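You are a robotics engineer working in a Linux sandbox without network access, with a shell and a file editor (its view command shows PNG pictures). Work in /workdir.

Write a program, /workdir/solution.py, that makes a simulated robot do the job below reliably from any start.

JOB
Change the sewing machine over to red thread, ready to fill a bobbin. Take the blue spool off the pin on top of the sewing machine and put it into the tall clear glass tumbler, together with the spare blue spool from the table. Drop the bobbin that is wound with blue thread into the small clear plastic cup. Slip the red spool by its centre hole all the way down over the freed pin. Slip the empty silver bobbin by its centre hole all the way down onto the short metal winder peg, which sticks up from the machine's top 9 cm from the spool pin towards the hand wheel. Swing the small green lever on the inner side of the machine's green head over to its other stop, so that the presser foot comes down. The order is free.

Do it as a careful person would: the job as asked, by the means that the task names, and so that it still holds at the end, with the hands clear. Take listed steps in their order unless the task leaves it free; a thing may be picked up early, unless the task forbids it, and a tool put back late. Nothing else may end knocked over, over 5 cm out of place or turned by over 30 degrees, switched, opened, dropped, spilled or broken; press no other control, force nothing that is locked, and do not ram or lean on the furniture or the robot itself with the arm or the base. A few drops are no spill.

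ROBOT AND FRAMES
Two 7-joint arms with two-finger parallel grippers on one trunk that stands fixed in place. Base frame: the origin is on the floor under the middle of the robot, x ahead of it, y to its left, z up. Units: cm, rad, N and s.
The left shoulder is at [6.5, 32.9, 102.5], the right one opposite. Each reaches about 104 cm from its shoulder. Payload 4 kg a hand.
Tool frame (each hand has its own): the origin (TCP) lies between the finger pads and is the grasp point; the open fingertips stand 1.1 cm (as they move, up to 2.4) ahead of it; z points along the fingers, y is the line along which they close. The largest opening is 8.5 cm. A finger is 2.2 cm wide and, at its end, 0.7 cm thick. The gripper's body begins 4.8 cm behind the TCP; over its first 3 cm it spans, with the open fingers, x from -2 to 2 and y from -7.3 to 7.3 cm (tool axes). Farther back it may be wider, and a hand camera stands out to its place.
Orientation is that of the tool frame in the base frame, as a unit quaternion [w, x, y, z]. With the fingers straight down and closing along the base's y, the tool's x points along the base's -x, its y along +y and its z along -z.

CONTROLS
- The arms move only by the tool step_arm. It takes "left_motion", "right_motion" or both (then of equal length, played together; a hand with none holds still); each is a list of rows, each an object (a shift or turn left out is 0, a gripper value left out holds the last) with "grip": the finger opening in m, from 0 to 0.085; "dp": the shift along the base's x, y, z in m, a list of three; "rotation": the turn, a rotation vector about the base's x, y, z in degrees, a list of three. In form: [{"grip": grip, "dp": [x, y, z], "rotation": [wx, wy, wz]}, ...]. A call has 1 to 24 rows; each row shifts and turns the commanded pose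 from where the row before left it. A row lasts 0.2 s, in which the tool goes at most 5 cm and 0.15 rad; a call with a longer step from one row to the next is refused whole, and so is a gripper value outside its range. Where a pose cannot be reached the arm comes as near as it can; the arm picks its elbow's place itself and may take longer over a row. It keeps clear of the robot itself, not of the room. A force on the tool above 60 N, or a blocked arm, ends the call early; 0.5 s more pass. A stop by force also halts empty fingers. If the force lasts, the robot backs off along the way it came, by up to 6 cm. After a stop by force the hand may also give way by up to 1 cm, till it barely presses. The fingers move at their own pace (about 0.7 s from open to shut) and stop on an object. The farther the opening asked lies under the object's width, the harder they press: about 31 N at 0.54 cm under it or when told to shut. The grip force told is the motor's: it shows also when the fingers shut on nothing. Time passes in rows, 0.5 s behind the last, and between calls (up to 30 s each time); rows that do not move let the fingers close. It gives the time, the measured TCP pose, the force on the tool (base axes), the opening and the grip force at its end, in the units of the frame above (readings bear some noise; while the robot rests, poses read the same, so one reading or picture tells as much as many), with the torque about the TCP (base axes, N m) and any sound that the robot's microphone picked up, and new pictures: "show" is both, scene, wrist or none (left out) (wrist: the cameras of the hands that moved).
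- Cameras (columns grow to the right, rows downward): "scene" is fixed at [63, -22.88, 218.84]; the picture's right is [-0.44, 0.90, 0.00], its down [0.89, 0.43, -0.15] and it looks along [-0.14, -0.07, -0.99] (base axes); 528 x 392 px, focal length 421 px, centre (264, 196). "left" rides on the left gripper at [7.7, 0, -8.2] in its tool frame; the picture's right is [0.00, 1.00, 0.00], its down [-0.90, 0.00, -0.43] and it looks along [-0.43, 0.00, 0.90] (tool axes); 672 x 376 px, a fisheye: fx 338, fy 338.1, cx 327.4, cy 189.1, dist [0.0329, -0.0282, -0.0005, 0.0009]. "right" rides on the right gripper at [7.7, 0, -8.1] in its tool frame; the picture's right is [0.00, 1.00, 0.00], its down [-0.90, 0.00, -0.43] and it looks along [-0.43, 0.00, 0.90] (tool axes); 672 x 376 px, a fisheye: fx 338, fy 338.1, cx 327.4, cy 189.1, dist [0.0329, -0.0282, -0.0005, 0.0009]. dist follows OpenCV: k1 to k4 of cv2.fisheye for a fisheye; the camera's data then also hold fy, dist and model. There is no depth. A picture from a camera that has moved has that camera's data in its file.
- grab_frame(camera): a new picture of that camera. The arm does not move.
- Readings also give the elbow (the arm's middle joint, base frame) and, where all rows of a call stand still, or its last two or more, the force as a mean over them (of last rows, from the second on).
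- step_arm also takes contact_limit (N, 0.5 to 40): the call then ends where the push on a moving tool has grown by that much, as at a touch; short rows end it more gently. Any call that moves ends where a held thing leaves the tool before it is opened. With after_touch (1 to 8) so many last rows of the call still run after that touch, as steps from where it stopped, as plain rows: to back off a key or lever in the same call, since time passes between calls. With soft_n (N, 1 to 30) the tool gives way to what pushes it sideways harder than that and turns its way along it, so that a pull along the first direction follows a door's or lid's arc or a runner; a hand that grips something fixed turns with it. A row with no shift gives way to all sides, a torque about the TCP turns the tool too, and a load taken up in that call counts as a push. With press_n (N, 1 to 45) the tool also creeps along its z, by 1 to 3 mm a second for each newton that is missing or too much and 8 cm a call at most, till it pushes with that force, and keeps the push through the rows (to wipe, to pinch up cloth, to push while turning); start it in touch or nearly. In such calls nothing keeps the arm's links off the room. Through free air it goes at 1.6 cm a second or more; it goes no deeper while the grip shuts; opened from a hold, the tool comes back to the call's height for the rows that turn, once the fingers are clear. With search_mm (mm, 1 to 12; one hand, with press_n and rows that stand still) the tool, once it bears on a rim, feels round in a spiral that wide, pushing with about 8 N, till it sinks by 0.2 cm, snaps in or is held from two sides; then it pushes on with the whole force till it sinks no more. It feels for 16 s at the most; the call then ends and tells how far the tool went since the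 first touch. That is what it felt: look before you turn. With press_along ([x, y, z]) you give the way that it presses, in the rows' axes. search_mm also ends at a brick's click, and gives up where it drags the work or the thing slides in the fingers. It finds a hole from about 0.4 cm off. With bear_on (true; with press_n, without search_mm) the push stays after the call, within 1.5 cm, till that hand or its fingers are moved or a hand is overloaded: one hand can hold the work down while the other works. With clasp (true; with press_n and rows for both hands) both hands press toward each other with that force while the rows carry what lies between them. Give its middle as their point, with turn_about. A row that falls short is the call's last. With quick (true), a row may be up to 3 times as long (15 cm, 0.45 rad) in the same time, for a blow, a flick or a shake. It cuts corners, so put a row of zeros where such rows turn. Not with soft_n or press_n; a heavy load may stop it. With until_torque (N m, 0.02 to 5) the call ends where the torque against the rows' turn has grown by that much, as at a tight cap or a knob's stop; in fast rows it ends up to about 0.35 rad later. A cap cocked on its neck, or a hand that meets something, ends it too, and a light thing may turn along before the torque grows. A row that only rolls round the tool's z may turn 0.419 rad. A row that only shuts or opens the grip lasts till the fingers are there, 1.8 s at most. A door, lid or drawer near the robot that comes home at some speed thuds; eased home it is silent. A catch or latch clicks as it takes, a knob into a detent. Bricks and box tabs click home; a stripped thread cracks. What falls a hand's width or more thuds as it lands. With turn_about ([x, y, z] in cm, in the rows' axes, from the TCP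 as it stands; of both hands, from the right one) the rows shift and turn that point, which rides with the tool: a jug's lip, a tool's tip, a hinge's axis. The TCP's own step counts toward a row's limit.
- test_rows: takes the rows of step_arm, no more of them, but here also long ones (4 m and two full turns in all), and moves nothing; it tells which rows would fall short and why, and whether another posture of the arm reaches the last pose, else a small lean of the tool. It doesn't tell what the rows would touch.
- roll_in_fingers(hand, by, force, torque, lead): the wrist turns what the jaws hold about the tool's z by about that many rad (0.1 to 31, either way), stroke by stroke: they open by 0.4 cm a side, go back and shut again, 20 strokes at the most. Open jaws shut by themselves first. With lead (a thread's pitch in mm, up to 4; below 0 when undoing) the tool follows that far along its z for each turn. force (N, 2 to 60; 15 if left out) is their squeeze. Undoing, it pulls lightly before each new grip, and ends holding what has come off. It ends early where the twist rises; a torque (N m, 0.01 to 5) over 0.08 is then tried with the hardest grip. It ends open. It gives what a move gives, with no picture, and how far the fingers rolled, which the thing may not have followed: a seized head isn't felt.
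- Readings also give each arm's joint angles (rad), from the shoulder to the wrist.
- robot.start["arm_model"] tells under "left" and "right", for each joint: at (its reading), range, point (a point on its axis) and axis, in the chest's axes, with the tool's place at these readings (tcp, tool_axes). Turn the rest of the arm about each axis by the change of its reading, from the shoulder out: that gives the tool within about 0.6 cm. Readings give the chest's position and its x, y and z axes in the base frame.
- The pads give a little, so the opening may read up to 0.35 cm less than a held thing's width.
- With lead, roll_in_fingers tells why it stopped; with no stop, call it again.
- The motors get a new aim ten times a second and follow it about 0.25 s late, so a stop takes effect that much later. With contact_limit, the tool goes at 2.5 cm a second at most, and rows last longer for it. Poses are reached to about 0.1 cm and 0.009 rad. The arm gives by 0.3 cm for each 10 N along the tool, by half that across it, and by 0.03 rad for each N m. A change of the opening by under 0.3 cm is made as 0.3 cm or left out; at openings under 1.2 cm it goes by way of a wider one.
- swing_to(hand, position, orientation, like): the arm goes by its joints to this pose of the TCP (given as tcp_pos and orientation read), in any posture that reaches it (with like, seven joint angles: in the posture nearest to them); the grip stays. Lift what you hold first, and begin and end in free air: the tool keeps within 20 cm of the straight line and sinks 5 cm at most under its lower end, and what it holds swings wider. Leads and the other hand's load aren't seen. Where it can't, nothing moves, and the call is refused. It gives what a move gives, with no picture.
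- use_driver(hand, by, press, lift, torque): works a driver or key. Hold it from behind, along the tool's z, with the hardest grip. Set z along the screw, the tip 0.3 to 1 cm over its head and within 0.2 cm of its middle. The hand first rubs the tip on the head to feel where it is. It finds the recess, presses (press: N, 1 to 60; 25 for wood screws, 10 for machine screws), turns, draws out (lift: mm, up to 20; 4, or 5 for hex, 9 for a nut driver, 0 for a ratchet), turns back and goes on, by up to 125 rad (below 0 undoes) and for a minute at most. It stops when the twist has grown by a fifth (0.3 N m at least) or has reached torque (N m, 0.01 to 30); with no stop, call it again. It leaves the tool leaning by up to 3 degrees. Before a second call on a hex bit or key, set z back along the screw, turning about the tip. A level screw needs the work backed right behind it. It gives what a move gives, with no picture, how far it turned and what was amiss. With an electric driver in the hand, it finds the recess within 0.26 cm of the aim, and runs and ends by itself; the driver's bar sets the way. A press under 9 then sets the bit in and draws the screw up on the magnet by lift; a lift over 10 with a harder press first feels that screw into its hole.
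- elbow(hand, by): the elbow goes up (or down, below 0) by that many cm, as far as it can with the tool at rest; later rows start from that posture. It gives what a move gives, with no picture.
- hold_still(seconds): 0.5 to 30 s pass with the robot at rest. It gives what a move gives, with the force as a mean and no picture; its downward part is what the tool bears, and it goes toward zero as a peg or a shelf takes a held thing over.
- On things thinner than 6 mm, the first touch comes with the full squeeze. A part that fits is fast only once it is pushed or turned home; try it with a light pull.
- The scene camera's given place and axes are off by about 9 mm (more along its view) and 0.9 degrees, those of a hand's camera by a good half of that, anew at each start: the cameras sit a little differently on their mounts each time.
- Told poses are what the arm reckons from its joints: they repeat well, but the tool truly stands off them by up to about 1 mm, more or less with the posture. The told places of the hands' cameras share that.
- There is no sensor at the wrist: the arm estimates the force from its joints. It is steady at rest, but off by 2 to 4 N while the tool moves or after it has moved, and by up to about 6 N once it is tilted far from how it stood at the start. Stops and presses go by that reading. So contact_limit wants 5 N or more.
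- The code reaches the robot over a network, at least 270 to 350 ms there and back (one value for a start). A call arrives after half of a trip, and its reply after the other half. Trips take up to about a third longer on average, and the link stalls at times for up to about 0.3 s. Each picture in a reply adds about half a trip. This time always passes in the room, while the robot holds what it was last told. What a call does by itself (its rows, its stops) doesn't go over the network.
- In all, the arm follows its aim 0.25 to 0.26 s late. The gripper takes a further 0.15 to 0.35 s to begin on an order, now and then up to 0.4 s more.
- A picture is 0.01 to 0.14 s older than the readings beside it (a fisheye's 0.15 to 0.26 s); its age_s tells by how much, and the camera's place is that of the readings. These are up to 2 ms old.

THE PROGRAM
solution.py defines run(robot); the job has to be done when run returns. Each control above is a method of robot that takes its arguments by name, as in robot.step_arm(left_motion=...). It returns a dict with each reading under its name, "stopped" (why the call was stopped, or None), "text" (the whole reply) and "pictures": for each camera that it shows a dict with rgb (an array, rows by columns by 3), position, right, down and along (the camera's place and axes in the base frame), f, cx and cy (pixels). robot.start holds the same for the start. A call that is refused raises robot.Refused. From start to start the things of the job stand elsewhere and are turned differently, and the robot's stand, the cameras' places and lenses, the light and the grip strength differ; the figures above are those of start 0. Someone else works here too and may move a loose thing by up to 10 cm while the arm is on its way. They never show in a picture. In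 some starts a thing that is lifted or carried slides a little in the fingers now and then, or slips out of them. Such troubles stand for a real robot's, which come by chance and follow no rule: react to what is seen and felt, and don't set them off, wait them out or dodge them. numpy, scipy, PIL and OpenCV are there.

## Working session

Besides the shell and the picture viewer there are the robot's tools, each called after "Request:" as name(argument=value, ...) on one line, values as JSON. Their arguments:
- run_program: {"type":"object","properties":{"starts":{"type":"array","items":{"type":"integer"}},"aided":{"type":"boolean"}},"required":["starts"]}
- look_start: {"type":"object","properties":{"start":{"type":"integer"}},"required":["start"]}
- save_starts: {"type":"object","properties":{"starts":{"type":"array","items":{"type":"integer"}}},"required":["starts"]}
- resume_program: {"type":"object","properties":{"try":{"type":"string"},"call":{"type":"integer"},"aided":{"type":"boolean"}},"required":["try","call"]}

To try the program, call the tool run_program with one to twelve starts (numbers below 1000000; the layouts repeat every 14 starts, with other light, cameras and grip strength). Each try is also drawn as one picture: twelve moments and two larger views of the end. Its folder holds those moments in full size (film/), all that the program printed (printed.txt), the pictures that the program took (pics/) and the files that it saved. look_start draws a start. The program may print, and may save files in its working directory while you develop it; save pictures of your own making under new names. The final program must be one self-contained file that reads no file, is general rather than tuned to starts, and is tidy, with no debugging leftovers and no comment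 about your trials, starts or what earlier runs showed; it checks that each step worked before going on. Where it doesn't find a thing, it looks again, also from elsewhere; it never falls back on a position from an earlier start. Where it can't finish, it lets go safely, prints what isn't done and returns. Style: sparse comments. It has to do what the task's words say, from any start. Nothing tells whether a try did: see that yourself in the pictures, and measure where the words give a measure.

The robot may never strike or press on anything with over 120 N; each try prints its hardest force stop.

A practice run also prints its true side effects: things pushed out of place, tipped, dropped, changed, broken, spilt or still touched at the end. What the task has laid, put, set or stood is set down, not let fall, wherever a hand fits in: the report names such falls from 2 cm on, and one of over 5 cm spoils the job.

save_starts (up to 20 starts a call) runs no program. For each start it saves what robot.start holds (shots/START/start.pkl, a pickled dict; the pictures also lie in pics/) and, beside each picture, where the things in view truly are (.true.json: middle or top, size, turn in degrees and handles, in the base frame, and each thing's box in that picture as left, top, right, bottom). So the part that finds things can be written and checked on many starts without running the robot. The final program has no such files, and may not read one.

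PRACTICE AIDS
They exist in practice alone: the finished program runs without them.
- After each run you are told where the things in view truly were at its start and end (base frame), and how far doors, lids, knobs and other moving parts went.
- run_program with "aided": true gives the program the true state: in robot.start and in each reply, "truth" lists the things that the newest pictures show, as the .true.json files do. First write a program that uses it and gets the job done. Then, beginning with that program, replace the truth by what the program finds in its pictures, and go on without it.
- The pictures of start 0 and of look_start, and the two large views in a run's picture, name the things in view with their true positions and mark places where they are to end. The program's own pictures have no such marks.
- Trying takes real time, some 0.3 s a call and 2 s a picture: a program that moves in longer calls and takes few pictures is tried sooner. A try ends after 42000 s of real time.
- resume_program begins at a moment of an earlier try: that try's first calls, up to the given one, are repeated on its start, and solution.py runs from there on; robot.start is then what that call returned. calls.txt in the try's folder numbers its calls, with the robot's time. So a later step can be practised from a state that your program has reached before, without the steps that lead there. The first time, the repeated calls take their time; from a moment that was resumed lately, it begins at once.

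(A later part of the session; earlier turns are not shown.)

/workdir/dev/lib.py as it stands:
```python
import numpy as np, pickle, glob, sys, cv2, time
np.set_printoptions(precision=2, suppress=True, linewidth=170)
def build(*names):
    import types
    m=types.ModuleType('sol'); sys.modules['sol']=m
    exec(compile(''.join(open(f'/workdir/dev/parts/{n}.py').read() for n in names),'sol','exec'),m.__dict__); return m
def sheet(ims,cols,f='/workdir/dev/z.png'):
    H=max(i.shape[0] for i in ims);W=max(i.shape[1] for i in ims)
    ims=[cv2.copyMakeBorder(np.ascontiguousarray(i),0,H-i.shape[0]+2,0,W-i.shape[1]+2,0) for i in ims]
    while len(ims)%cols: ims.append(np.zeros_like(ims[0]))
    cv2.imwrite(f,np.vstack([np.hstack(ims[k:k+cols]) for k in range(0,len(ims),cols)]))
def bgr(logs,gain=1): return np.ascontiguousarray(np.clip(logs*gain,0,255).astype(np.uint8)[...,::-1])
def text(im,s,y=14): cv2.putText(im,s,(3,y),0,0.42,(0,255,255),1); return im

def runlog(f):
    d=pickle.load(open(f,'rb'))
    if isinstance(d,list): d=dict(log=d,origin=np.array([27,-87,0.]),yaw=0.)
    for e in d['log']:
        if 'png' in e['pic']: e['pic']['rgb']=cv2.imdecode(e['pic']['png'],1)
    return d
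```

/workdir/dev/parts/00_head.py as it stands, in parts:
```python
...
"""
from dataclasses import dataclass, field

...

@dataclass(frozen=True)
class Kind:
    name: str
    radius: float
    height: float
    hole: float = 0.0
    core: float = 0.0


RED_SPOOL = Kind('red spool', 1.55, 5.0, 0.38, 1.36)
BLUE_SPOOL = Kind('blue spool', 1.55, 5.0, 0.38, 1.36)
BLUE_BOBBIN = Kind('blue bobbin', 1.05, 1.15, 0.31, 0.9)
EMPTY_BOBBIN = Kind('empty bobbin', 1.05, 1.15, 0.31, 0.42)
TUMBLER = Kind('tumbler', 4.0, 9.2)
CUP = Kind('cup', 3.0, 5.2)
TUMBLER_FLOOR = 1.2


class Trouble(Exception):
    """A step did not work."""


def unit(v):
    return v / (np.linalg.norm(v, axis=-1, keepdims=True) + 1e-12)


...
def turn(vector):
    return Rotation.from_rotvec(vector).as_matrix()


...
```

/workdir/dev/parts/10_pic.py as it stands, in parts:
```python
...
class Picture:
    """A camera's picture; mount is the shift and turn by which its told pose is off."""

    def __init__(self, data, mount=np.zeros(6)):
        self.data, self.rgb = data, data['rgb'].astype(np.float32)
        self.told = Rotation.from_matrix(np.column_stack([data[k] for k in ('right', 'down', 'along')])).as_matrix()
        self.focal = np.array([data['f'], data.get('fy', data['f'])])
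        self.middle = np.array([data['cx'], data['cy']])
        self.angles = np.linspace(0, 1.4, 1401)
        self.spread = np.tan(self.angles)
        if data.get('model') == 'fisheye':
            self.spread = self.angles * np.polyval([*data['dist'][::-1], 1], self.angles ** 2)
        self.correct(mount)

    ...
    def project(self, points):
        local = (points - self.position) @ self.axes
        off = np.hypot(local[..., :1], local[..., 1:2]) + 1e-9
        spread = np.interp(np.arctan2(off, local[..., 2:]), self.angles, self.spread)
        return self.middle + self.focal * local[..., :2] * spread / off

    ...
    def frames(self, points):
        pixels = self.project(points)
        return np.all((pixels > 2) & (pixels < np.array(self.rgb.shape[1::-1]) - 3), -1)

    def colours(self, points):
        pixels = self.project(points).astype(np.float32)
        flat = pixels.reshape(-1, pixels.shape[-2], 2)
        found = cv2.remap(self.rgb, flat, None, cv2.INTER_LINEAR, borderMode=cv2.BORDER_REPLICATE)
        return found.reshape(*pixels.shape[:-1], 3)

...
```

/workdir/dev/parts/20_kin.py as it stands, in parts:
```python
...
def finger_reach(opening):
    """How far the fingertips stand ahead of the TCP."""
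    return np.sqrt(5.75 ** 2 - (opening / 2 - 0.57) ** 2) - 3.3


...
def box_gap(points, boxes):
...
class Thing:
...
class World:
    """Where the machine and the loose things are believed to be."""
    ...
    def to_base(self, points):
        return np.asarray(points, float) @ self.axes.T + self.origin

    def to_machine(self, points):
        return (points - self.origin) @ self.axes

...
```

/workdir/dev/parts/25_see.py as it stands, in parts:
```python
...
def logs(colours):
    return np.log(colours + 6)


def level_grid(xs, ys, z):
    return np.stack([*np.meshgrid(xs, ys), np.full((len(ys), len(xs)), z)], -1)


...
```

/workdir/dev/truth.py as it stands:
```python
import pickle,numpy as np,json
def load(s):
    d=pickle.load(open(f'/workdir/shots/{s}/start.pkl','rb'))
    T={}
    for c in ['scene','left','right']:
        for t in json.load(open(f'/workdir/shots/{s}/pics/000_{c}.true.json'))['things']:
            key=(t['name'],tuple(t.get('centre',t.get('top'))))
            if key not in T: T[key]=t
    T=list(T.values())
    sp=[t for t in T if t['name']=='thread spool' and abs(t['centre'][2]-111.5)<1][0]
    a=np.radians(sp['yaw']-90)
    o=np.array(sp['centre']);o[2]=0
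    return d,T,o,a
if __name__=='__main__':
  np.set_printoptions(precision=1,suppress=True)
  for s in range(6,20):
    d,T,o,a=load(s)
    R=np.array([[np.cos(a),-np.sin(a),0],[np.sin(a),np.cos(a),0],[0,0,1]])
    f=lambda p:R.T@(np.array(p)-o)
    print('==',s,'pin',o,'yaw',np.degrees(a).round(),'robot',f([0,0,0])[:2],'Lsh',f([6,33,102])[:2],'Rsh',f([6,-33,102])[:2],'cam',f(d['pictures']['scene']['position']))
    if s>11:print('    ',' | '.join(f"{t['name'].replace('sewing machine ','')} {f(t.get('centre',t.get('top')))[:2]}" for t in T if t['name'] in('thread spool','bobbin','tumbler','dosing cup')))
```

```bash
cd /workdir/dev; python3 - <<'E'
h=open('parts/00_head.py').read()
a=h.index('@dataclass(frozen=True)'); b=h.index('class Trouble')
h=h[:a]+'''@dataclass(frozen=True)
class Kind:
    """A round thing. Reels have a hole and a core between two flanges; a vessel's rim shows dark or bright."""
    name: str
    radius: float
    height: float
    hole: float = 0.0
    core: float = 0.0
    flange: float = 0.0
    rim_shade: int = 0
    rim: float = 0.0


RED_SPOOL = Kind('red spool', 1.55, 5.0, hole=0.38, core=1.36, flange=0.2)
BLUE_SPOOL = Kind('blue spool', 1.55, 5.0, hole=0.38, core=1.36, flange=0.2)
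BLUE_BOBBIN = Kind('blue bobbin', 1.05, 1.15, hole=0.32, core=0.9, flange=0.1)
EMPTY_BOBBIN = Kind('empty bobbin', 1.05, 1.15, hole=0.32, core=0.42, flange=0.1)
TUMBLER = Kind('tumbler', 4.0, 9.2, rim_shade=-1, rim=3.82)
CUP = Kind('cup', 3.0, 5.2, rim_shade=1, rim=2.9)
FELT = Kind('felt', 1.75, 0.1)
WINDER = Kind('winder', 0.85, 0.4)
TUMBLER_FLOOR = 1.2


'''+h[b:]
h=h.replace('from dataclasses import dataclass, field','from dataclasses import dataclass, field, replace')
open('parts/00_head.py','w').write(h)
s=open('parts/10_pic.py').read()
s=s.replace('''    """A camera's picture; mount is the shift and turn by which its told pose is off."""

    def __init__(self, data, mount=np.zeros(6)):
        self.data, self.rgb = data, data['rgb'].astype(np.float32)
''','''    """A camera's picture; mount is the shift and turn by which its told pose is off."""

    def __init__(self, data, mount=np.zeros(6), hand=None):
        self.data, self.rgb, self.hand = data, data['rgb'].astype(np.float32), hand
''')
a=s.index('    def colours')
s=s[:a]+'''    def shows(self, points):
        """Which points lie in the frame and not behind the camera's own fingers."""
        shown = self.frames(points)
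        if self.hand:
            p, r, opening = self.hand
            y, tip = opening / 2, finger_reach(opening)
            lengths = np.arange(0, 18, 0.15)[:, None]
            rays = unit(points - self.position)[..., None, :] * lengths
            nearer = lengths[:, 0] < np.linalg.norm(points - self.position, axis=-1)[..., None] - 0.1
            local = (self.position + rays - p) @ r
            local[..., 1] = np.abs(local[..., 1])
            fingers = [(-1.1, 1.1, y, y + 0.8, tip - 4, tip), (-0.8, 0.8, y, y + 1.5, tip - 4, tip - 0.6),
                       (-1.9, 1.9, y - 0.2, y + 3.2, -9, tip - 3.6), (-2, 2, 0, 7.3, -9, -4.4)]
            shown &= ~((box_gap(local, fingers) < 0.06) & nearer).any(-1)
        return shown

    def sample(self, pixels):
        flat = pixels.astype(np.float32).reshape(-1, pixels.shape[-2], 2)
        found = cv2.remap(self.rgb, flat, None, cv2.INTER_LINEAR, borderMode=cv2.BORDER_REPLICATE)
        return found.reshape(*pixels.shape[:-1], 3)

    def colours(self, points):
        return self.sample(self.project(points))
'''
open('parts/10_pic.py','w').write(s)
s=open('parts/25_see.py').read()
s+='''

def spokes_of(thing, eye):
    """The thing's axis turned toward the eye, and directions round it, starting toward the eye."""
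    view = eye - thing.centre
    axis = thing.axis if view @ thing.axis > 0 else -thing.axis
    facing = unit(np.cross(axis, np.cross(view, axis) + 1e-4))
    angles = np.linspace(0, 2 * np.pi, 48, endpoint=False)[:, None]
    return axis, np.cos(angles) * facing + np.sin(angles) * np.cross(axis, facing)


def past_top(thing, axis, points, eye):
    """Which points the eye sees beside the thing's near end."""
    end = thing.centre + axis * (thing.kind.height / 2 - thing.kind.flange)
    share = ((end - points) @ axis) / ((eye - points) @ axis)
    crossing = points + share[:, None] * (eye - points)
    return (share > 1) | (np.linalg.norm(crossing - end, axis=1) > thing.kind.radius + 0.12)


def outline(thing, eye):
    """Points on the edges that the eye sees of the thing, the edges' directions there, and weights."""
    kind = thing.kind
    axis, spokes = spokes_of(thing, eye)
    round_it, end = np.cross(axis, spokes), axis * kind.height / 2
    if not kind.hole:
        return thing.centre + end + (kind.rim or kind.radius) * spokes, round_it, np.ones(len(spokes))
    near, far, lip = thing.centre + end, thing.centre - end, kind.flange * axis
    facing = spokes @ (eye - thing.centre) > kind.radius
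    open_end = unit(eye - near) @ axis > 0.3
    parts = [(near + kind.radius * spokes - facing[:, None] * lip, round_it, facing | open_end),
             (near + kind.hole * spokes, round_it, np.full(len(spokes), 0.7 * open_end))]
    lower = [(far + kind.radius * spokes, round_it, 0.6 * facing), (far + lip + kind.core * spokes, round_it, 0.6 * facing)]
    grazing = kind.core / max(spokes[0] @ (eye - thing.centre), kind.core)
    for sign in (-1, 1):
        side = grazing * spokes[0] + sign * np.sqrt(1 - grazing ** 2) * round_it[0]
        line = np.linspace(far + 2 * lip, near - 2 * lip, int(3 * kind.height)) + kind.core * side
        lower.append((line, np.tile(axis, (len(line), 1)), np.full(len(line), 0.6 * (grazing < 1))))
    parts += [(points, along, weights * past_top(thing, axis, points, eye)) for points, along, weights in lower]
    return tuple(np.concatenate(column) for column in zip(*parts))


def settle(picture, thing, freedoms, inertia=0.01):
    """Fits the thing's outline to the picture, and tells from 0 to 1 how well it fits.

    Each row of freedoms is a shift and a turn by which the thing may be off either way.
    """
    freedoms = np.array(freedoms, float)
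    grid = np.stack(np.meshgrid(*[np.linspace(-1, 1, 9)] * len(freedoms)), -1).reshape(-1, len(freedoms))
    thing, moved, fit = replace(thing), np.zeros(len(freedoms)), 0.0
    for scale in (1, 0.4, 0.15, 0.05, 0.02):
        points, along, weights = outline(thing, picture.position)
        keep = (weights > 0) & picture.shows(points)
        if weights[keep].sum() < 0.4 * weights.sum():
            return thing, 0.0
        points, along, weights = points[keep], along[keep], weights[keep] / weights[keep].sum()
        pixels = picture.project(points)
        across = unit(picture.project(points + 0.01 * along) - pixels) @ [[0, 1], [-1, 0]]
        nudges = freedoms[:, None, :3] + np.cross(freedoms[:, None, 3:], points - thing.centre)
        effect = np.sum((picture.project(points + 0.01 * nudges) - pixels) * across, -1) * 100 * scale
        blur = max(0.8, np.abs(effect).max() / 7)
        span = np.ceil(np.abs(effect).sum(0).max() + 4 * blur)
        profile = picture.sample(pixels[:, None] + np.arange(-span, span + 0.1, 0.25)[:, None] * across[:, None])
        if thing.kind.rim:
            blur = max(blur, 0.1 * picture.focal[0] / np.linalg.norm(thing.top - picture.position))
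            bend = ndimage.gaussian_filter1d(profile.mean(-1), 4 * blur, order=2) * (4 * blur) ** 2
            contrast = 3 * np.maximum(-thing.kind.rim_shade * bend, 0)
        else:
            contrast = np.linalg.norm(ndimage.gaussian_filter1d(profile, 4 * blur, 1, order=1), axis=-1) * 4 * blur
        match = contrast / (contrast + 2 + 0.08 * profile.mean((1, 2))[:, None])
        at = 4 * (grid @ effect + span)
        rows, left = np.arange(len(points)), at.astype(int)
        fits = (match[rows, left] + (at - left) * np.diff(match)[rows, left]) @ weights
        best = np.argmax(fits - inertia * np.sum((moved + scale * grid) ** 2, 1))
        step, moved, fit = scale * grid[best] @ freedoms, moved + scale * grid[best], fits[best]
        thing.centre, thing.axis = thing.centre + step[:3], turn(step[3:]) @ thing.axis
    return thing, float(fit)


def sliding(distance):
    return distance * np.eye(6)[:2]


def ring_places(picture, world, radius, z, area):
    """Likely middles of level circles within an area of the machine frame, best first."""
    grid = world.to_base(level_grid(np.arange(*area[:2], 0.1), np.arange(*area[2:], 0.1), z))
    plan = cv2.GaussianBlur(logs(picture.colours(grid)), (0, 0), 0.8)
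    down, right = np.gradient(plan, axis=(0, 1))
    slope = right + 1j * down
    usable = picture.frames(grid) & (np.linalg.norm(grid - picture.position, axis=-1) < 58)
    grain = usable * (slope ** 2).sum(-1) / ((np.abs(slope) ** 2).sum(-1) + 0.025 ** 2)
    near = 0.1 * np.arange(-int(10 * radius) - 4, int(10 * radius) + 5)
    offsets = near + 1j * near[:, None]
    ring = np.exp(-0.5 * ((np.abs(offsets) - radius) / 0.12) ** 2)
    kernel = ring * np.exp(2j * np.angle(offsets)) / ring.sum()
    score = sum(cv2.filter2D(part(grain), -1, part(kernel)) for part in (np.real, np.imag))
    peaks = (score == ndimage.maximum_filter(score, 15)) & (score > 0.2)
    return grid[peaks][np.argsort(-score[peaks])], np.sort(score[peaks])[::-1]


def looks(picture, thing):
    """Logarithmic colours of a reel's end, its hole and its thread; the last is None where it is hidden."""
    kind, eye = thing.kind, picture.position
    axis, spokes = spokes_of(thing, eye)
    near = thing.centre + axis * kind.height / 2
    face = np.median(picture.colours(near + 0.68 * kind.radius * spokes), 0)
    hole = np.percentile(picture.colours(near + 0.5 * kind.hole * spokes), 30, axis=0)
    lengths = np.linspace(-1, 1, 9)[:, None, None] * (kind.height / 2 - kind.flange - 0.15)
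    side = (thing.centre + lengths * axis + 0.87 * kind.radius * spokes[np.arange(-5, 6)]).reshape(-1, 3)
    side = side[past_top(thing, axis, side, eye) & picture.shows(side)]
    slanted = unit(eye - near) @ axis < (0.95 if kind.height > 2 else 0.87)
    return logs(face), logs(hole), logs(np.median(picture.colours(side), 0)) if slanted and len(side) > 15 else None
'''
open('parts/25_see.py','w').write(s)
E
cat > a8.py <<'E'
from lib import *
from truth import load
import json
from scipy.spatial.transform import Rotation as R
S=build('00_head','10_pic','20_kin','25_see')
def cases():
    for f in sys.argv[1:]:
        if f=='shots':
            for s in range(40):
                d,T,o,a=load(s)
                for side in ('left','right'):
                    w,x,y,z=d[side+'_orientation']
                    yield f'{s}{side}',S.World(o,a),S.Picture(d['pictures'][side],hand=(np.array(d[side+'_tcp_pos']),R.from_quat([x,y,z,w]).as_matrix(),8.5)),T
        else:
            d=runlog(f)
            for k,e in enumerate(d['log']):
                if e['tag'] in ('view','hover','survey','after','tumbler','cup','trouble'):
                    yield f'{f[8:-8]}:{k}{e["tag"]}',S.World(d['origin'],d['yaw']),S.Picture(e['pic'],hand=(*e['pose'],e['opening'])),e['truth']
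rows=[]
for tag,W,p,T in cases():
    for name,kind in (('tumbler',S.TUMBLER),('dosing cup',S.CUP),('thread spool',S.RED_SPOOL),('bobbin',S.BLUE_BOBBIN)):
        true=[np.array(t['centre']) for t in T if t['name']==name and t['centre'][2]<80.2+kind.height/2]
        places,sc=S.ring_places(p,W,kind.rim or kind.radius,80+kind.height,(-28,62,5,42))
        hit=set()
        for c,r in list(zip(places,sc))[:8]:
            th,fit=S.settle(p,S.Thing(kind,c-kind.height/2*S.UP),S.sliding(0.3))
            dd=[np.linalg.norm(th.centre-t) for t in true]
            ok=bool(dd) and min(dd)<1.5
            if ok: hit.add(int(np.argmin(dd)))
            lk=S.looks(p,th) if kind.hole else None
            rows.append(dict(tag=tag,kind=name,ok=ok,ring=r,fit=fit,at=W.to_machine(th.centre),dist=np.linalg.norm(th.top-p.position),looks=lk,shown=p.shows(S.outline(th,p.position)[0][:48]).mean()))
        for k,t in enumerate(true):
            th=S.Thing(kind,t); sh=p.shows(S.outline(th,p.position)[0][:48]).mean(); dist=np.linalg.norm(th.top-p.position)
            if k not in hit and sh>0.7 and dist<52: print('MISSED',tag,name,W.to_machine(t),round(dist),sh.round(2))
pickle.dump(rows,open('rows.pkl','wb'))
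for name in ('tumbler','dosing cup','thread spool','bobbin'):
    print('=====',name)
    fmt=lambda r:f"{r['tag']:26s} ring {r['ring']:.2f} fit {r['fit']:.2f} shown {r['shown']:.2f} d {r['dist']:.0f} at {r['at'][:2].round()} "+(f"face {r['looks'][0]} hole {(r['looks'][1]-r['looks'][0]).mean():.2f} side {r['looks'][2]}" if r['looks'] else '')
    good=sorted([r for r in rows if r['kind']==name and r['ok'] and r['shown']>0.7],key=lambda r:r['fit']+r['ring']); print(len(good),'true; worst:')
    for r in good[:7]: print('   ',fmt(r))
    print(' false:')
    for r in sorted([r for r in rows if r['kind']==name and not r['ok'] and r['shown']>0.7],key=lambda r:-r['fit']-r['ring'])[:9]: print('   ',fmt(r))
E
time python3 a8.py ../runs/008_start3/log.pkl ../runs/013_start1/log.pkl shots
```

```text
MISSED 013_start1:14hover bobbin [33.02 21.99 80.6 ] 42 1.0
MISSED 22right thread spool [28.1 29.  82.5] 48 1.0
===== tumbler
28 true; worst:
    008_start3:0view           ring 0.33 fit 0.29 shown 1.00 d 22 at [12. 26.] 
    17right                    ring 0.57 fit 0.47 shown 1.00 d 53 at [13. 27.] 
    31right                    ring 0.61 fit 0.43 shown 1.00 d 43 at [14. 27.] 
    6left                      ring 0.58 fit 0.47 shown 1.00 d 40 at [14. 35.] 
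    3right                     ring 0.60 fit 0.53 shown 1.00 d 53 at [13. 27.] 
    008_start3:28tumbler       ring 0.50 fit 0.70 shown 0.79 d 18 at [12. 27.] 
    20left                     ring 0.64 fit 0.56 shown 1.00 d 40 at [13. 34.] 
 false:
    008_start3:41view          ring 0.40 fit 0.36 shown 1.00 d 39 at [23. 24.] 
    13left                     ring 0.25 fit 0.46 shown 0.71 d 58 at [16. 35.] 
    008_start3:0view           ring 0.34 fit 0.37 shown 1.00 d 37 at [-19.  34.] 
    013_start1:5survey         ring 0.40 fit 0.29 shown 1.00 d 33 at [18.  5.] 
    5right                     ring 0.40 fit 0.30 shown 0.75 d 45 at [-13.  15.] 
    013_start1:4survey         ring 0.45 fit 0.25 shown 1.00 d 42 at [17.  5.] 
    29right                    ring 0.35 fit 0.31 shown 0.90 d 55 at [12. 24.] 
    008_start3:24view          ring 0.29 fit 0.37 shown 0.81 d 33 at [12. 39.] 
    008_start3:39after         ring 0.33 fit 0.33 shown 0.71 d 22 at [26. 33.] 
===== dosing cup
9 true; worst:
    008_start3:34hover         ring 0.88 fit 0.33 shown 1.00 d 11 at [38. 28.] 
    008_start3:37cup           ring 0.70 fit 0.65 shown 0.79 d 18 at [38. 28.] 
    008_start3:10hover         ring 0.67 fit 0.73 shown 0.73 d 14 at [38. 28.] 
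    008_start3:33view          ring 0.87 fit 0.60 shown 1.00 d 19 at [38. 28.] 
    013_start1:6survey         ring 0.88 fit 0.60 shown 1.00 d 31 at [35. 30.] 
    013_start1:12trouble       ring 0.89 fit 0.61 shown 1.00 d 31 at [35. 30.] 
    013_start1:10trouble       ring 0.89 fit 0.61 shown 1.00 d 31 at [35. 30.] 
 false:
    22right                    ring 0.54 fit 0.76 shown 1.00 d 56 at [41. 22.] 
    7left                      ring 0.67 fit 0.48 shown 1.00 d 36 at [15. 31.] 
    21left                     ring 0.59 fit 0.49 shown 1.00 d 36 at [16. 31.] 
    008_start3:13tumbler       ring 0.60 fit 0.45 shown 0.85 d 28 at [ 4. 35.] 
    35left                     ring 0.55 fit 0.47 shown 1.00 d 36 at [16. 31.] 
    008_start3:13tumbler       ring 0.54 fit 0.37 shown 1.00 d 21 at [14. 26.] 
    013_start1:5survey         ring 0.49 fit 0.40 shown 1.00 d 31 at [12. 34.] 
    008_start3:0view           ring 0.51 fit 0.33 shown 1.00 d 23 at [13. 30.] 
    008_start3:49after         ring 0.45 fit 0.35 shown 1.00 d 57 at [10. 25.] 
===== thread spool
60 true; worst:
    19right                    ring 0.37 fit 0.76 shown 1.00 d 59 at [26. 26.] face [5.56 5.56 5.48] hole -0.63 side [4.29 4.55 4.84]
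    11right                    ring 0.51 fit 0.73 shown 1.00 d 58 at [-2. 33.] face [5.56 5.56 5.56] hole -0.77 side [4.94 3.98 3.73]
    25right                    ring 0.52 fit 0.79 shown 1.00 d 58 at [-3. 34.] face [5.56 5.56 5.56] hole -1.13 side [4.76 3.8  3.58]
    39left                     ring 0.57 fit 0.76 shown 1.00 d 58 at [25. 26.] face [5.56 5.56 5.5 ] hole -0.56 side [4.42 4.79 5.09]
    11left                     ring 0.56 fit 0.80 shown 1.00 d 58 at [26. 26.] face [5.56 5.56 5.5 ] hole -0.92 side [4.28 4.65 4.94]
    25left                     ring 0.59 fit 0.77 shown 1.00 d 58 at [25. 26.] face [5.51 5.46 5.34] hole -0.68 side [4.13 4.45 4.76]
    5right                     ring 0.57 fit 0.81 shown 1.00 d 58 at [26. 28.] face [5.52 5.53 5.44] hole -1.26 side [4.17 4.51 4.79]
 false:
    22right                    ring 0.92 fit 0.80 shown 1.00 d 49 at [28. 27.] face [5.24 5.19 5.04] hole -1.18 side [4.11 4.44 4.74]
    008_start3:16after         ring 0.88 fit 0.70 shown 1.00 d 23 at [11. 29.] face [5.53 5.49 5.41] hole -2.31 side [3.74 3.83 4.01]
    008_start3:17after         ring 0.87 fit 0.70 shown 1.00 d 23 at [11. 29.] face [5.52 5.48 5.4 ] hole -2.30 side [3.74 3.83 3.99]
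    008_start3:41view          ring 0.87 fit 0.63 shown 1.00 d 35 at [15. 26.] face [5.43 5.38 5.28] hole -1.42 side [3.93 3.98 4.08]
    008_start3:31after         ring 0.76 fit 0.66 shown 1.00 d 22 at [13. 27.] face [5.5  5.46 5.39] hole -2.37 side [4.53 4.57 4.47]
    008_start3:32after         ring 0.76 fit 0.66 shown 1.00 d 22 at [13. 27.] face [5.48 5.44 5.36] hole -2.28 side [4.5  4.54 4.46]
    008_start3:31after         ring 0.79 fit 0.61 shown 1.00 d 23 at [11. 29.] face [5.5  5.46 5.38] hole -2.60 side [5.5  5.46 5.39]
    008_start3:32after         ring 0.79 fit 0.61 shown 1.00 d 23 at [11. 29.] face [5.48 5.44 5.36] hole -2.62 side [5.49 5.45 5.37]
    008_start3:41view          ring 0.73 fit 0.66 shown 1.00 d 32 at [12. 28.] face [5.39 5.34 5.24] hole -1.42 side [4.   4.17 4.41]
===== bobbin
36 true; worst:
    1right                     ring 0.62 fit 0.52 shown 1.00 d 53 at [ 4. 32.] face [4.9  4.8  4.64] hole -0.16 side [4.99 4.75 4.53]
    3right                     ring 0.64 fit 0.60 shown 1.00 d 57 at [10. 34.] face [4.89 4.83 4.74] hole -0.51 side [4.71 4.66 4.57]
    013_start1:13view          ring 0.65 fit 0.59 shown 1.00 d 47 at [32. 23.] face [4.64 4.57 4.43] hole -0.47 side [4.07 4.24 4.47]
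    008_start3:0view           ring 0.73 fit 0.64 shown 1.00 d 39 at [36. 21.] face [4.51 4.47 4.35] hole -1.15 side [3.77 4.02 4.3 ]
    17right                    ring 0.79 fit 0.60 shown 1.00 d 57 at [ 9. 34.] face [5.02 4.94 4.85] hole -0.52 side [4.79 4.67 4.57]
    013_start1:5survey         ring 0.80 fit 0.64 shown 1.00 d 42 at [32. 22.] face [4.67 4.61 4.48] hole -0.88 side [3.97 4.09 4.28]
    008_start3:34hover         ring 0.74 fit 0.71 shown 1.00 d 15 at [36. 21.] face [4.55 4.59 4.49] hole -1.57 side None
 false:
    22right                    ring 0.93 fit 0.75 shown 1.00 d 56 at [33. 22.] face [4.81 4.84 4.74] hole -1.24 side [3.86 4.12 4.37]
    008_start3:13tumbler       ring 0.93 fit 0.52 shown 1.00 d 33 at [ 2. 37.] face [3.16 3.22 3.35] hole -0.60 side [5.32 5.26 5.18]
    3right                     ring 0.70 fit 0.58 shown 1.00 d 42 at [-22.  32.] face [4.57 4.35 4.15] hole 0.41 side None
    17right                    ring 0.69 fit 0.57 shown 1.00 d 42 at [-22.  32.] face [4.75 4.5  4.31] hole 0.28 side None
    008_start3:28tumbler       ring 0.76 fit 0.45 shown 1.00 d 29 at [ 6. 33.] face [2.83 2.85 2.97] hole -0.67 side [4.73 4.67 4.54]
    013_start1:5survey         ring 0.68 fit 0.50 shown 1.00 d 37 at [24. 28.] face [3.82 4.08 4.35] hole 0.01 side None
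    17right                    ring 0.68 fit 0.49 shown 1.00 d 48 at [-8. 35.] face [4.53 3.57 3.22] hole -0.04 side [4.49 4.11 3.94]
    008_start3:49after         ring 0.65 fit 0.50 shown 1.00 d 54 at [-6.  6.] face [4.55 4.49 4.37] hole -0.29 side None
    5right                     ring 0.64 fit 0.51 shown 1.00 d 46 at [-1. 30.] face [5.02 4.03 3.85] hole 0.05 side None
real	1m23.334s
user	1m17.444s
sys	0m5.546s
```

```bash
cd /workdir/dev; ls -la . parts; cat parts/00_head.py parts/10_pic.py
```

```text
.:
total 19940
drwxr-xr-x 3 agent agent    4096 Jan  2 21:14 .
drwxr-xr-x 7 agent agent    4096 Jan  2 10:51 ..
-rw-r--r-- 1 agent agent     939 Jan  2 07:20 a1.py
-rw-r--r-- 1 agent agent     733 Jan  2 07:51 a2.py
-rw-r--r-- 1 agent agent     453 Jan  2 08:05 a3.py
-rw-r--r-- 1 agent agent     612 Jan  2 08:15 a4.py
-rw-r--r-- 1 agent agent     340 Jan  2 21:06 a5.py
-rw-r--r-- 1 agent agent     933 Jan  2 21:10 a6.py
-rw-r--r-- 1 agent agent     269 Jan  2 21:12 a7.py
-rw-r--r-- 1 agent agent    2771 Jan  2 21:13 a8.py
-rw-r--r-- 1 agent agent    1237 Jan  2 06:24 cal4.py
-rw-r--r-- 1 agent agent    2058 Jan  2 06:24 cam.py
-rw-r--r-- 1 agent agent    1418 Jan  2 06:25 g2.py
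-rw-r--r-- 1 agent agent    1257 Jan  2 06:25 g3.py
-rw-r--r-- 1 agent agent     329 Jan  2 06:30 g4.py
-rw-r--r-- 1 agent agent     489 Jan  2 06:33 g5.py
-rw-r--r-- 1 agent agent    2322 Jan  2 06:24 geo.py
-rw-r--r-- 1 agent agent     635 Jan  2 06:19 grid.py
-rw-r--r-- 1 agent agent     743 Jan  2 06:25 k1.py
-rw-r--r-- 1 agent agent    1099 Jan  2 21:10 lib.py
-rw-r--r-- 1 agent agent 2105279 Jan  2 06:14 m0.png
-rw-r--r-- 1 agent agent 2170703 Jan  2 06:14 m1.png
-rw-r--r-- 1 agent agent 2048204 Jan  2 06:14 m2.png
-rw-r--r-- 1 agent agent  674938 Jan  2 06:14 m3.png
-rw-r--r-- 1 agent agent    1184 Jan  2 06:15 mf.py
-rw-r--r-- 1 agent agent     912 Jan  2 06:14 mont.py
drwxr-xr-x 2 agent agent    4096 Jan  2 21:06 parts
-rw-r--r-- 1 agent agent   41225 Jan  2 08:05 proto13.py
-rw-r--r-- 1 agent agent  527133 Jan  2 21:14 rows.pkl
-rw-r--r-- 1 agent agent    1135 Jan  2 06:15 truth.py
-rw-r--r-- 1 agent agent   28858 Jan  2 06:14 truth.txt
-rw-r--r-- 1 agent agent    1355 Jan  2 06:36 tum.py
-rw-r--r-- 1 agent agent 2623969 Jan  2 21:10 z.png
-rw-r--r-- 1 agent agent 3096014 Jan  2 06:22 z2.png
-rw-r--r-- 1 agent agent 2998161 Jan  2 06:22 z3.png
-rw-r--r-- 1 agent agent 3984467 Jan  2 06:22 z4.png

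parts:
total 84
drwxr-xr-x 2 agent agent  4096 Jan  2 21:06 .
drwxr-xr-x 3 agent agent  4096 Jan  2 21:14 ..
-rw-r--r-- 1 agent agent  3203 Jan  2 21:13 00_head.py
-rw-r--r-- 1 agent agent  3013 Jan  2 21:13 10_pic.py
-rw-r--r-- 1 agent agent  8084 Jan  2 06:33 20_kin.py
-rw-r--r-- 1 agent agent  8457 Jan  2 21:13 25_see.py
-rw-r--r-- 1 agent agent 12467 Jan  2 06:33 30_arm.py
-rw-r--r-- 1 agent agent  2841 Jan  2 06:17 base.py
-rw-r--r-- 1 agent agent  1582 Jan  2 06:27 ex1.py
-rw-r--r-- 1 agent agent  1085 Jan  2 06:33 t_ex.py
-rw-r--r-- 1 agent agent 17860 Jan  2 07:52 t_job.py
"""Change the sewing machine over to red thread. Lengths are in cm, angles in rad.

Places are given in the base frame, or in the machine frame: its origin is on the floor under the
spool pin, x runs toward the green head, y toward the operator and z up.
"""
from dataclasses import dataclass, field, replace

import cv2
import numpy as np
from scipy import ndimage
from scipy.optimize import least_squares
from scipy.spatial.transform import Rotation

rad = np.radians
UP = np.array([0.0, 0.0, 1.0])

TABLE_Z = 80.0
TABLE_BOX = (-28, 125, -28, 40, 60, TABLE_Z)
MACHINE_BOXES = {
    'bed': (-16, 23.5, -6.5, 10.5, 80, 87.5),
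    'tray': (8, 34, -7, 19, 80, 87.3),
    'column': (-16, -3.5, -5.5, 9.7, 80, 108.6),
    'arm': (-14, 22, -3, 7.3, 101, 109),
    'head': (13.6, 23, -3.5, 8.4, 95, 108.6),
    'wheel': (-19, -16, -2.7, 6.7, 97.8, 107.2),
    'controls': (-13.5, -7, 9, 12.3, 88.5, 101.5),
    'button': (17.5, 20.5, 8, 9.8, 97, 100),
    'slider': (-6, -4.4, 4.2, 5.8, 109, 110.5),
    'post': (-11.5, -10.5, 1.5, 2.5, 109, 110.3),
    'guide': (16, 17.3, -0.6, 0.6, 109, 110.6),
    'lever': (11.9, 12.9, 5.5, 11.3, 94, 99.4),
    'pin': (-0.3, 0.3, -0.3, 0.3, 109, 113.5),
    'peg': (-8.8, -8.2, 1.7, 2.3, 109, 111.3),
}
ROOM_BOXES = [TABLE_BOX, (-200, 200, -60, -27, 0, 300), (-20, 200, -60, -21, 124, 300),
              (-26, -14, -28, -5, 80, 105), (72, 125, -28, 40, 80, 125)]
ROBOT_BOXES = [(-11, 16, -47, 47, 0, 75), (-10, -2, -4, 4, 0, 250)]
PIN_FOOT, PIN_TOP = np.array([0, 0, 109.1]), 113.5
PEG_FOOT, PEG_TOP = np.array([-8.5, 2, 109.4]), 111.3
LEVER_PIVOT, LEVER_LENGTH, LEVER_RADIUS = np.array([12.4, 6, 97]), 5.25, 0.45
LEVER_UP, LEVER_DOWN = rad(20.5), rad(-29.5)


@dataclass(frozen=True)
class Kind:
    """A round thing. Reels have a hole and a core between two flanges; a vessel's rim shows dark or bright."""
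    name: str
    radius: float
    height: float
    hole: float = 0.0
    core: float = 0.0
    flange: float = 0.0
    rim_shade: int = 0
    rim: float = 0.0


RED_SPOOL = Kind('red spool', 1.55, 5.0, hole=0.38, core=1.36, flange=0.2)
BLUE_SPOOL = Kind('blue spool', 1.55, 5.0, hole=0.38, core=1.36, flange=0.2)
BLUE_BOBBIN = Kind('blue bobbin', 1.05, 1.15, hole=0.32, core=0.9, flange=0.1)
EMPTY_BOBBIN = Kind('empty bobbin', 1.05, 1.15, hole=0.32, core=0.42, flange=0.1)
TUMBLER = Kind('tumbler', 4.0, 9.2, rim_shade=-1, rim=3.82)
CUP = Kind('cup', 3.0, 5.2, rim_shade=1, rim=2.9)
FELT = Kind('felt', 1.75, 0.1)
WINDER = Kind('winder', 0.85, 0.4)
TUMBLER_FLOOR = 1.2


class Trouble(Exception):
    """A step did not work."""


def unit(v):
    return v / (np.linalg.norm(v, axis=-1, keepdims=True) + 1e-12)


def heading(azimuth):
    return np.array([np.cos(azimuth), np.sin(azimuth), 0.0])


def turn(vector):
    return Rotation.from_rotvec(vector).as_matrix()


def turn_between(a, b):
    return Rotation.from_matrix(b @ np.swapaxes(a, -1, -2)).as_rotvec()


def tool_axes(azimuth, tilt):
    """Fingers tilted from straight down toward the azimuth, with the camera on top."""
    x = np.cos(tilt) * heading(azimuth) + np.sin(tilt) * UP
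    z = np.sin(tilt) * heading(azimuth) - np.cos(tilt) * UP
    return np.column_stack([x, np.cross(z, x), z])


# ---------------------------------------------------------------- pictures

class Picture:
    """A camera's picture; mount is the shift and turn by which its told pose is off."""

    def __init__(self, data, mount=np.zeros(6), hand=None):
        self.data, self.rgb, self.hand = data, data['rgb'].astype(np.float32), hand
        self.told = Rotation.from_matrix(np.column_stack([data[k] for k in ('right', 'down', 'along')])).as_matrix()
        self.focal = np.array([data['f'], data.get('fy', data['f'])])
        self.middle = np.array([data['cx'], data['cy']])
        self.angles = np.linspace(0, 1.4, 1401)
        self.spread = np.tan(self.angles)
        if data.get('model') == 'fisheye':
            self.spread = self.angles * np.polyval([*data['dist'][::-1], 1], self.angles ** 2)
        self.correct(mount)

    def correct(self, mount):
        self.position, self.axes = self.data['position'] + self.told @ mount[:3], self.told @ turn(mount[3:])

    def project(self, points):
        local = (points - self.position) @ self.axes
        off = np.hypot(local[..., :1], local[..., 1:2]) + 1e-9
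        spread = np.interp(np.arctan2(off, local[..., 2:]), self.angles, self.spread)
        return self.middle + self.focal * local[..., :2] * spread / off

    def hit(self, pixel, z):
        """Where the pixel's ray meets a level."""
        flat = (pixel - self.middle) / self.focal
        angle = np.interp(np.linalg.norm(flat), self.spread, self.angles)
        ray = self.axes @ np.r_[np.sin(angle) * unit(flat), np.cos(angle)]
        return self.position + ray * (z - self.position[2]) / ray[2]

    def frames(self, points):
        pixels = self.project(points)
        return np.all((pixels > 2) & (pixels < np.array(self.rgb.shape[1::-1]) - 3), -1)

    def shows(self, points):
        """Which points lie in the frame and not behind the camera's own fingers."""
        shown = self.frames(points)
        if self.hand:
            p, r, opening = self.hand
            y, tip = opening / 2, finger_reach(opening)
            lengths = np.arange(0, 18, 0.15)[:, None]
            rays = unit(points - self.position)[..., None, :] * lengths
            nearer = lengths[:, 0] < np.linalg.norm(points - self.position, axis=-1)[..., None] - 0.1
            local = (self.position + rays - p) @ r
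            local[..., 1] = np.abs(local[..., 1])
            fingers = [(-1.1, 1.1, y, y + 0.8, tip - 4, tip), (-0.8, 0.8, y, y + 1.5, tip - 4, tip - 0.6),
                       (-1.9, 1.9, y - 0.2, y + 3.2, -9, tip - 3.6), (-2, 2, 0, 7.3, -9, -4.4)]
            shown &= ~((box_gap(local, fingers) < 0.06) & nearer).any(-1)
        return shown

    def sample(self, pixels):
        flat = pixels.astype(np.float32).reshape(-1, pixels.shape[-2], 2)
        found = cv2.remap(self.rgb, flat, None, cv2.INTER_LINEAR, borderMode=cv2.BORDER_REPLICATE)
        return found.reshape(*pixels.shape[:-1], 3)

    def colours(self, points):
        return self.sample(self.project(points))
```

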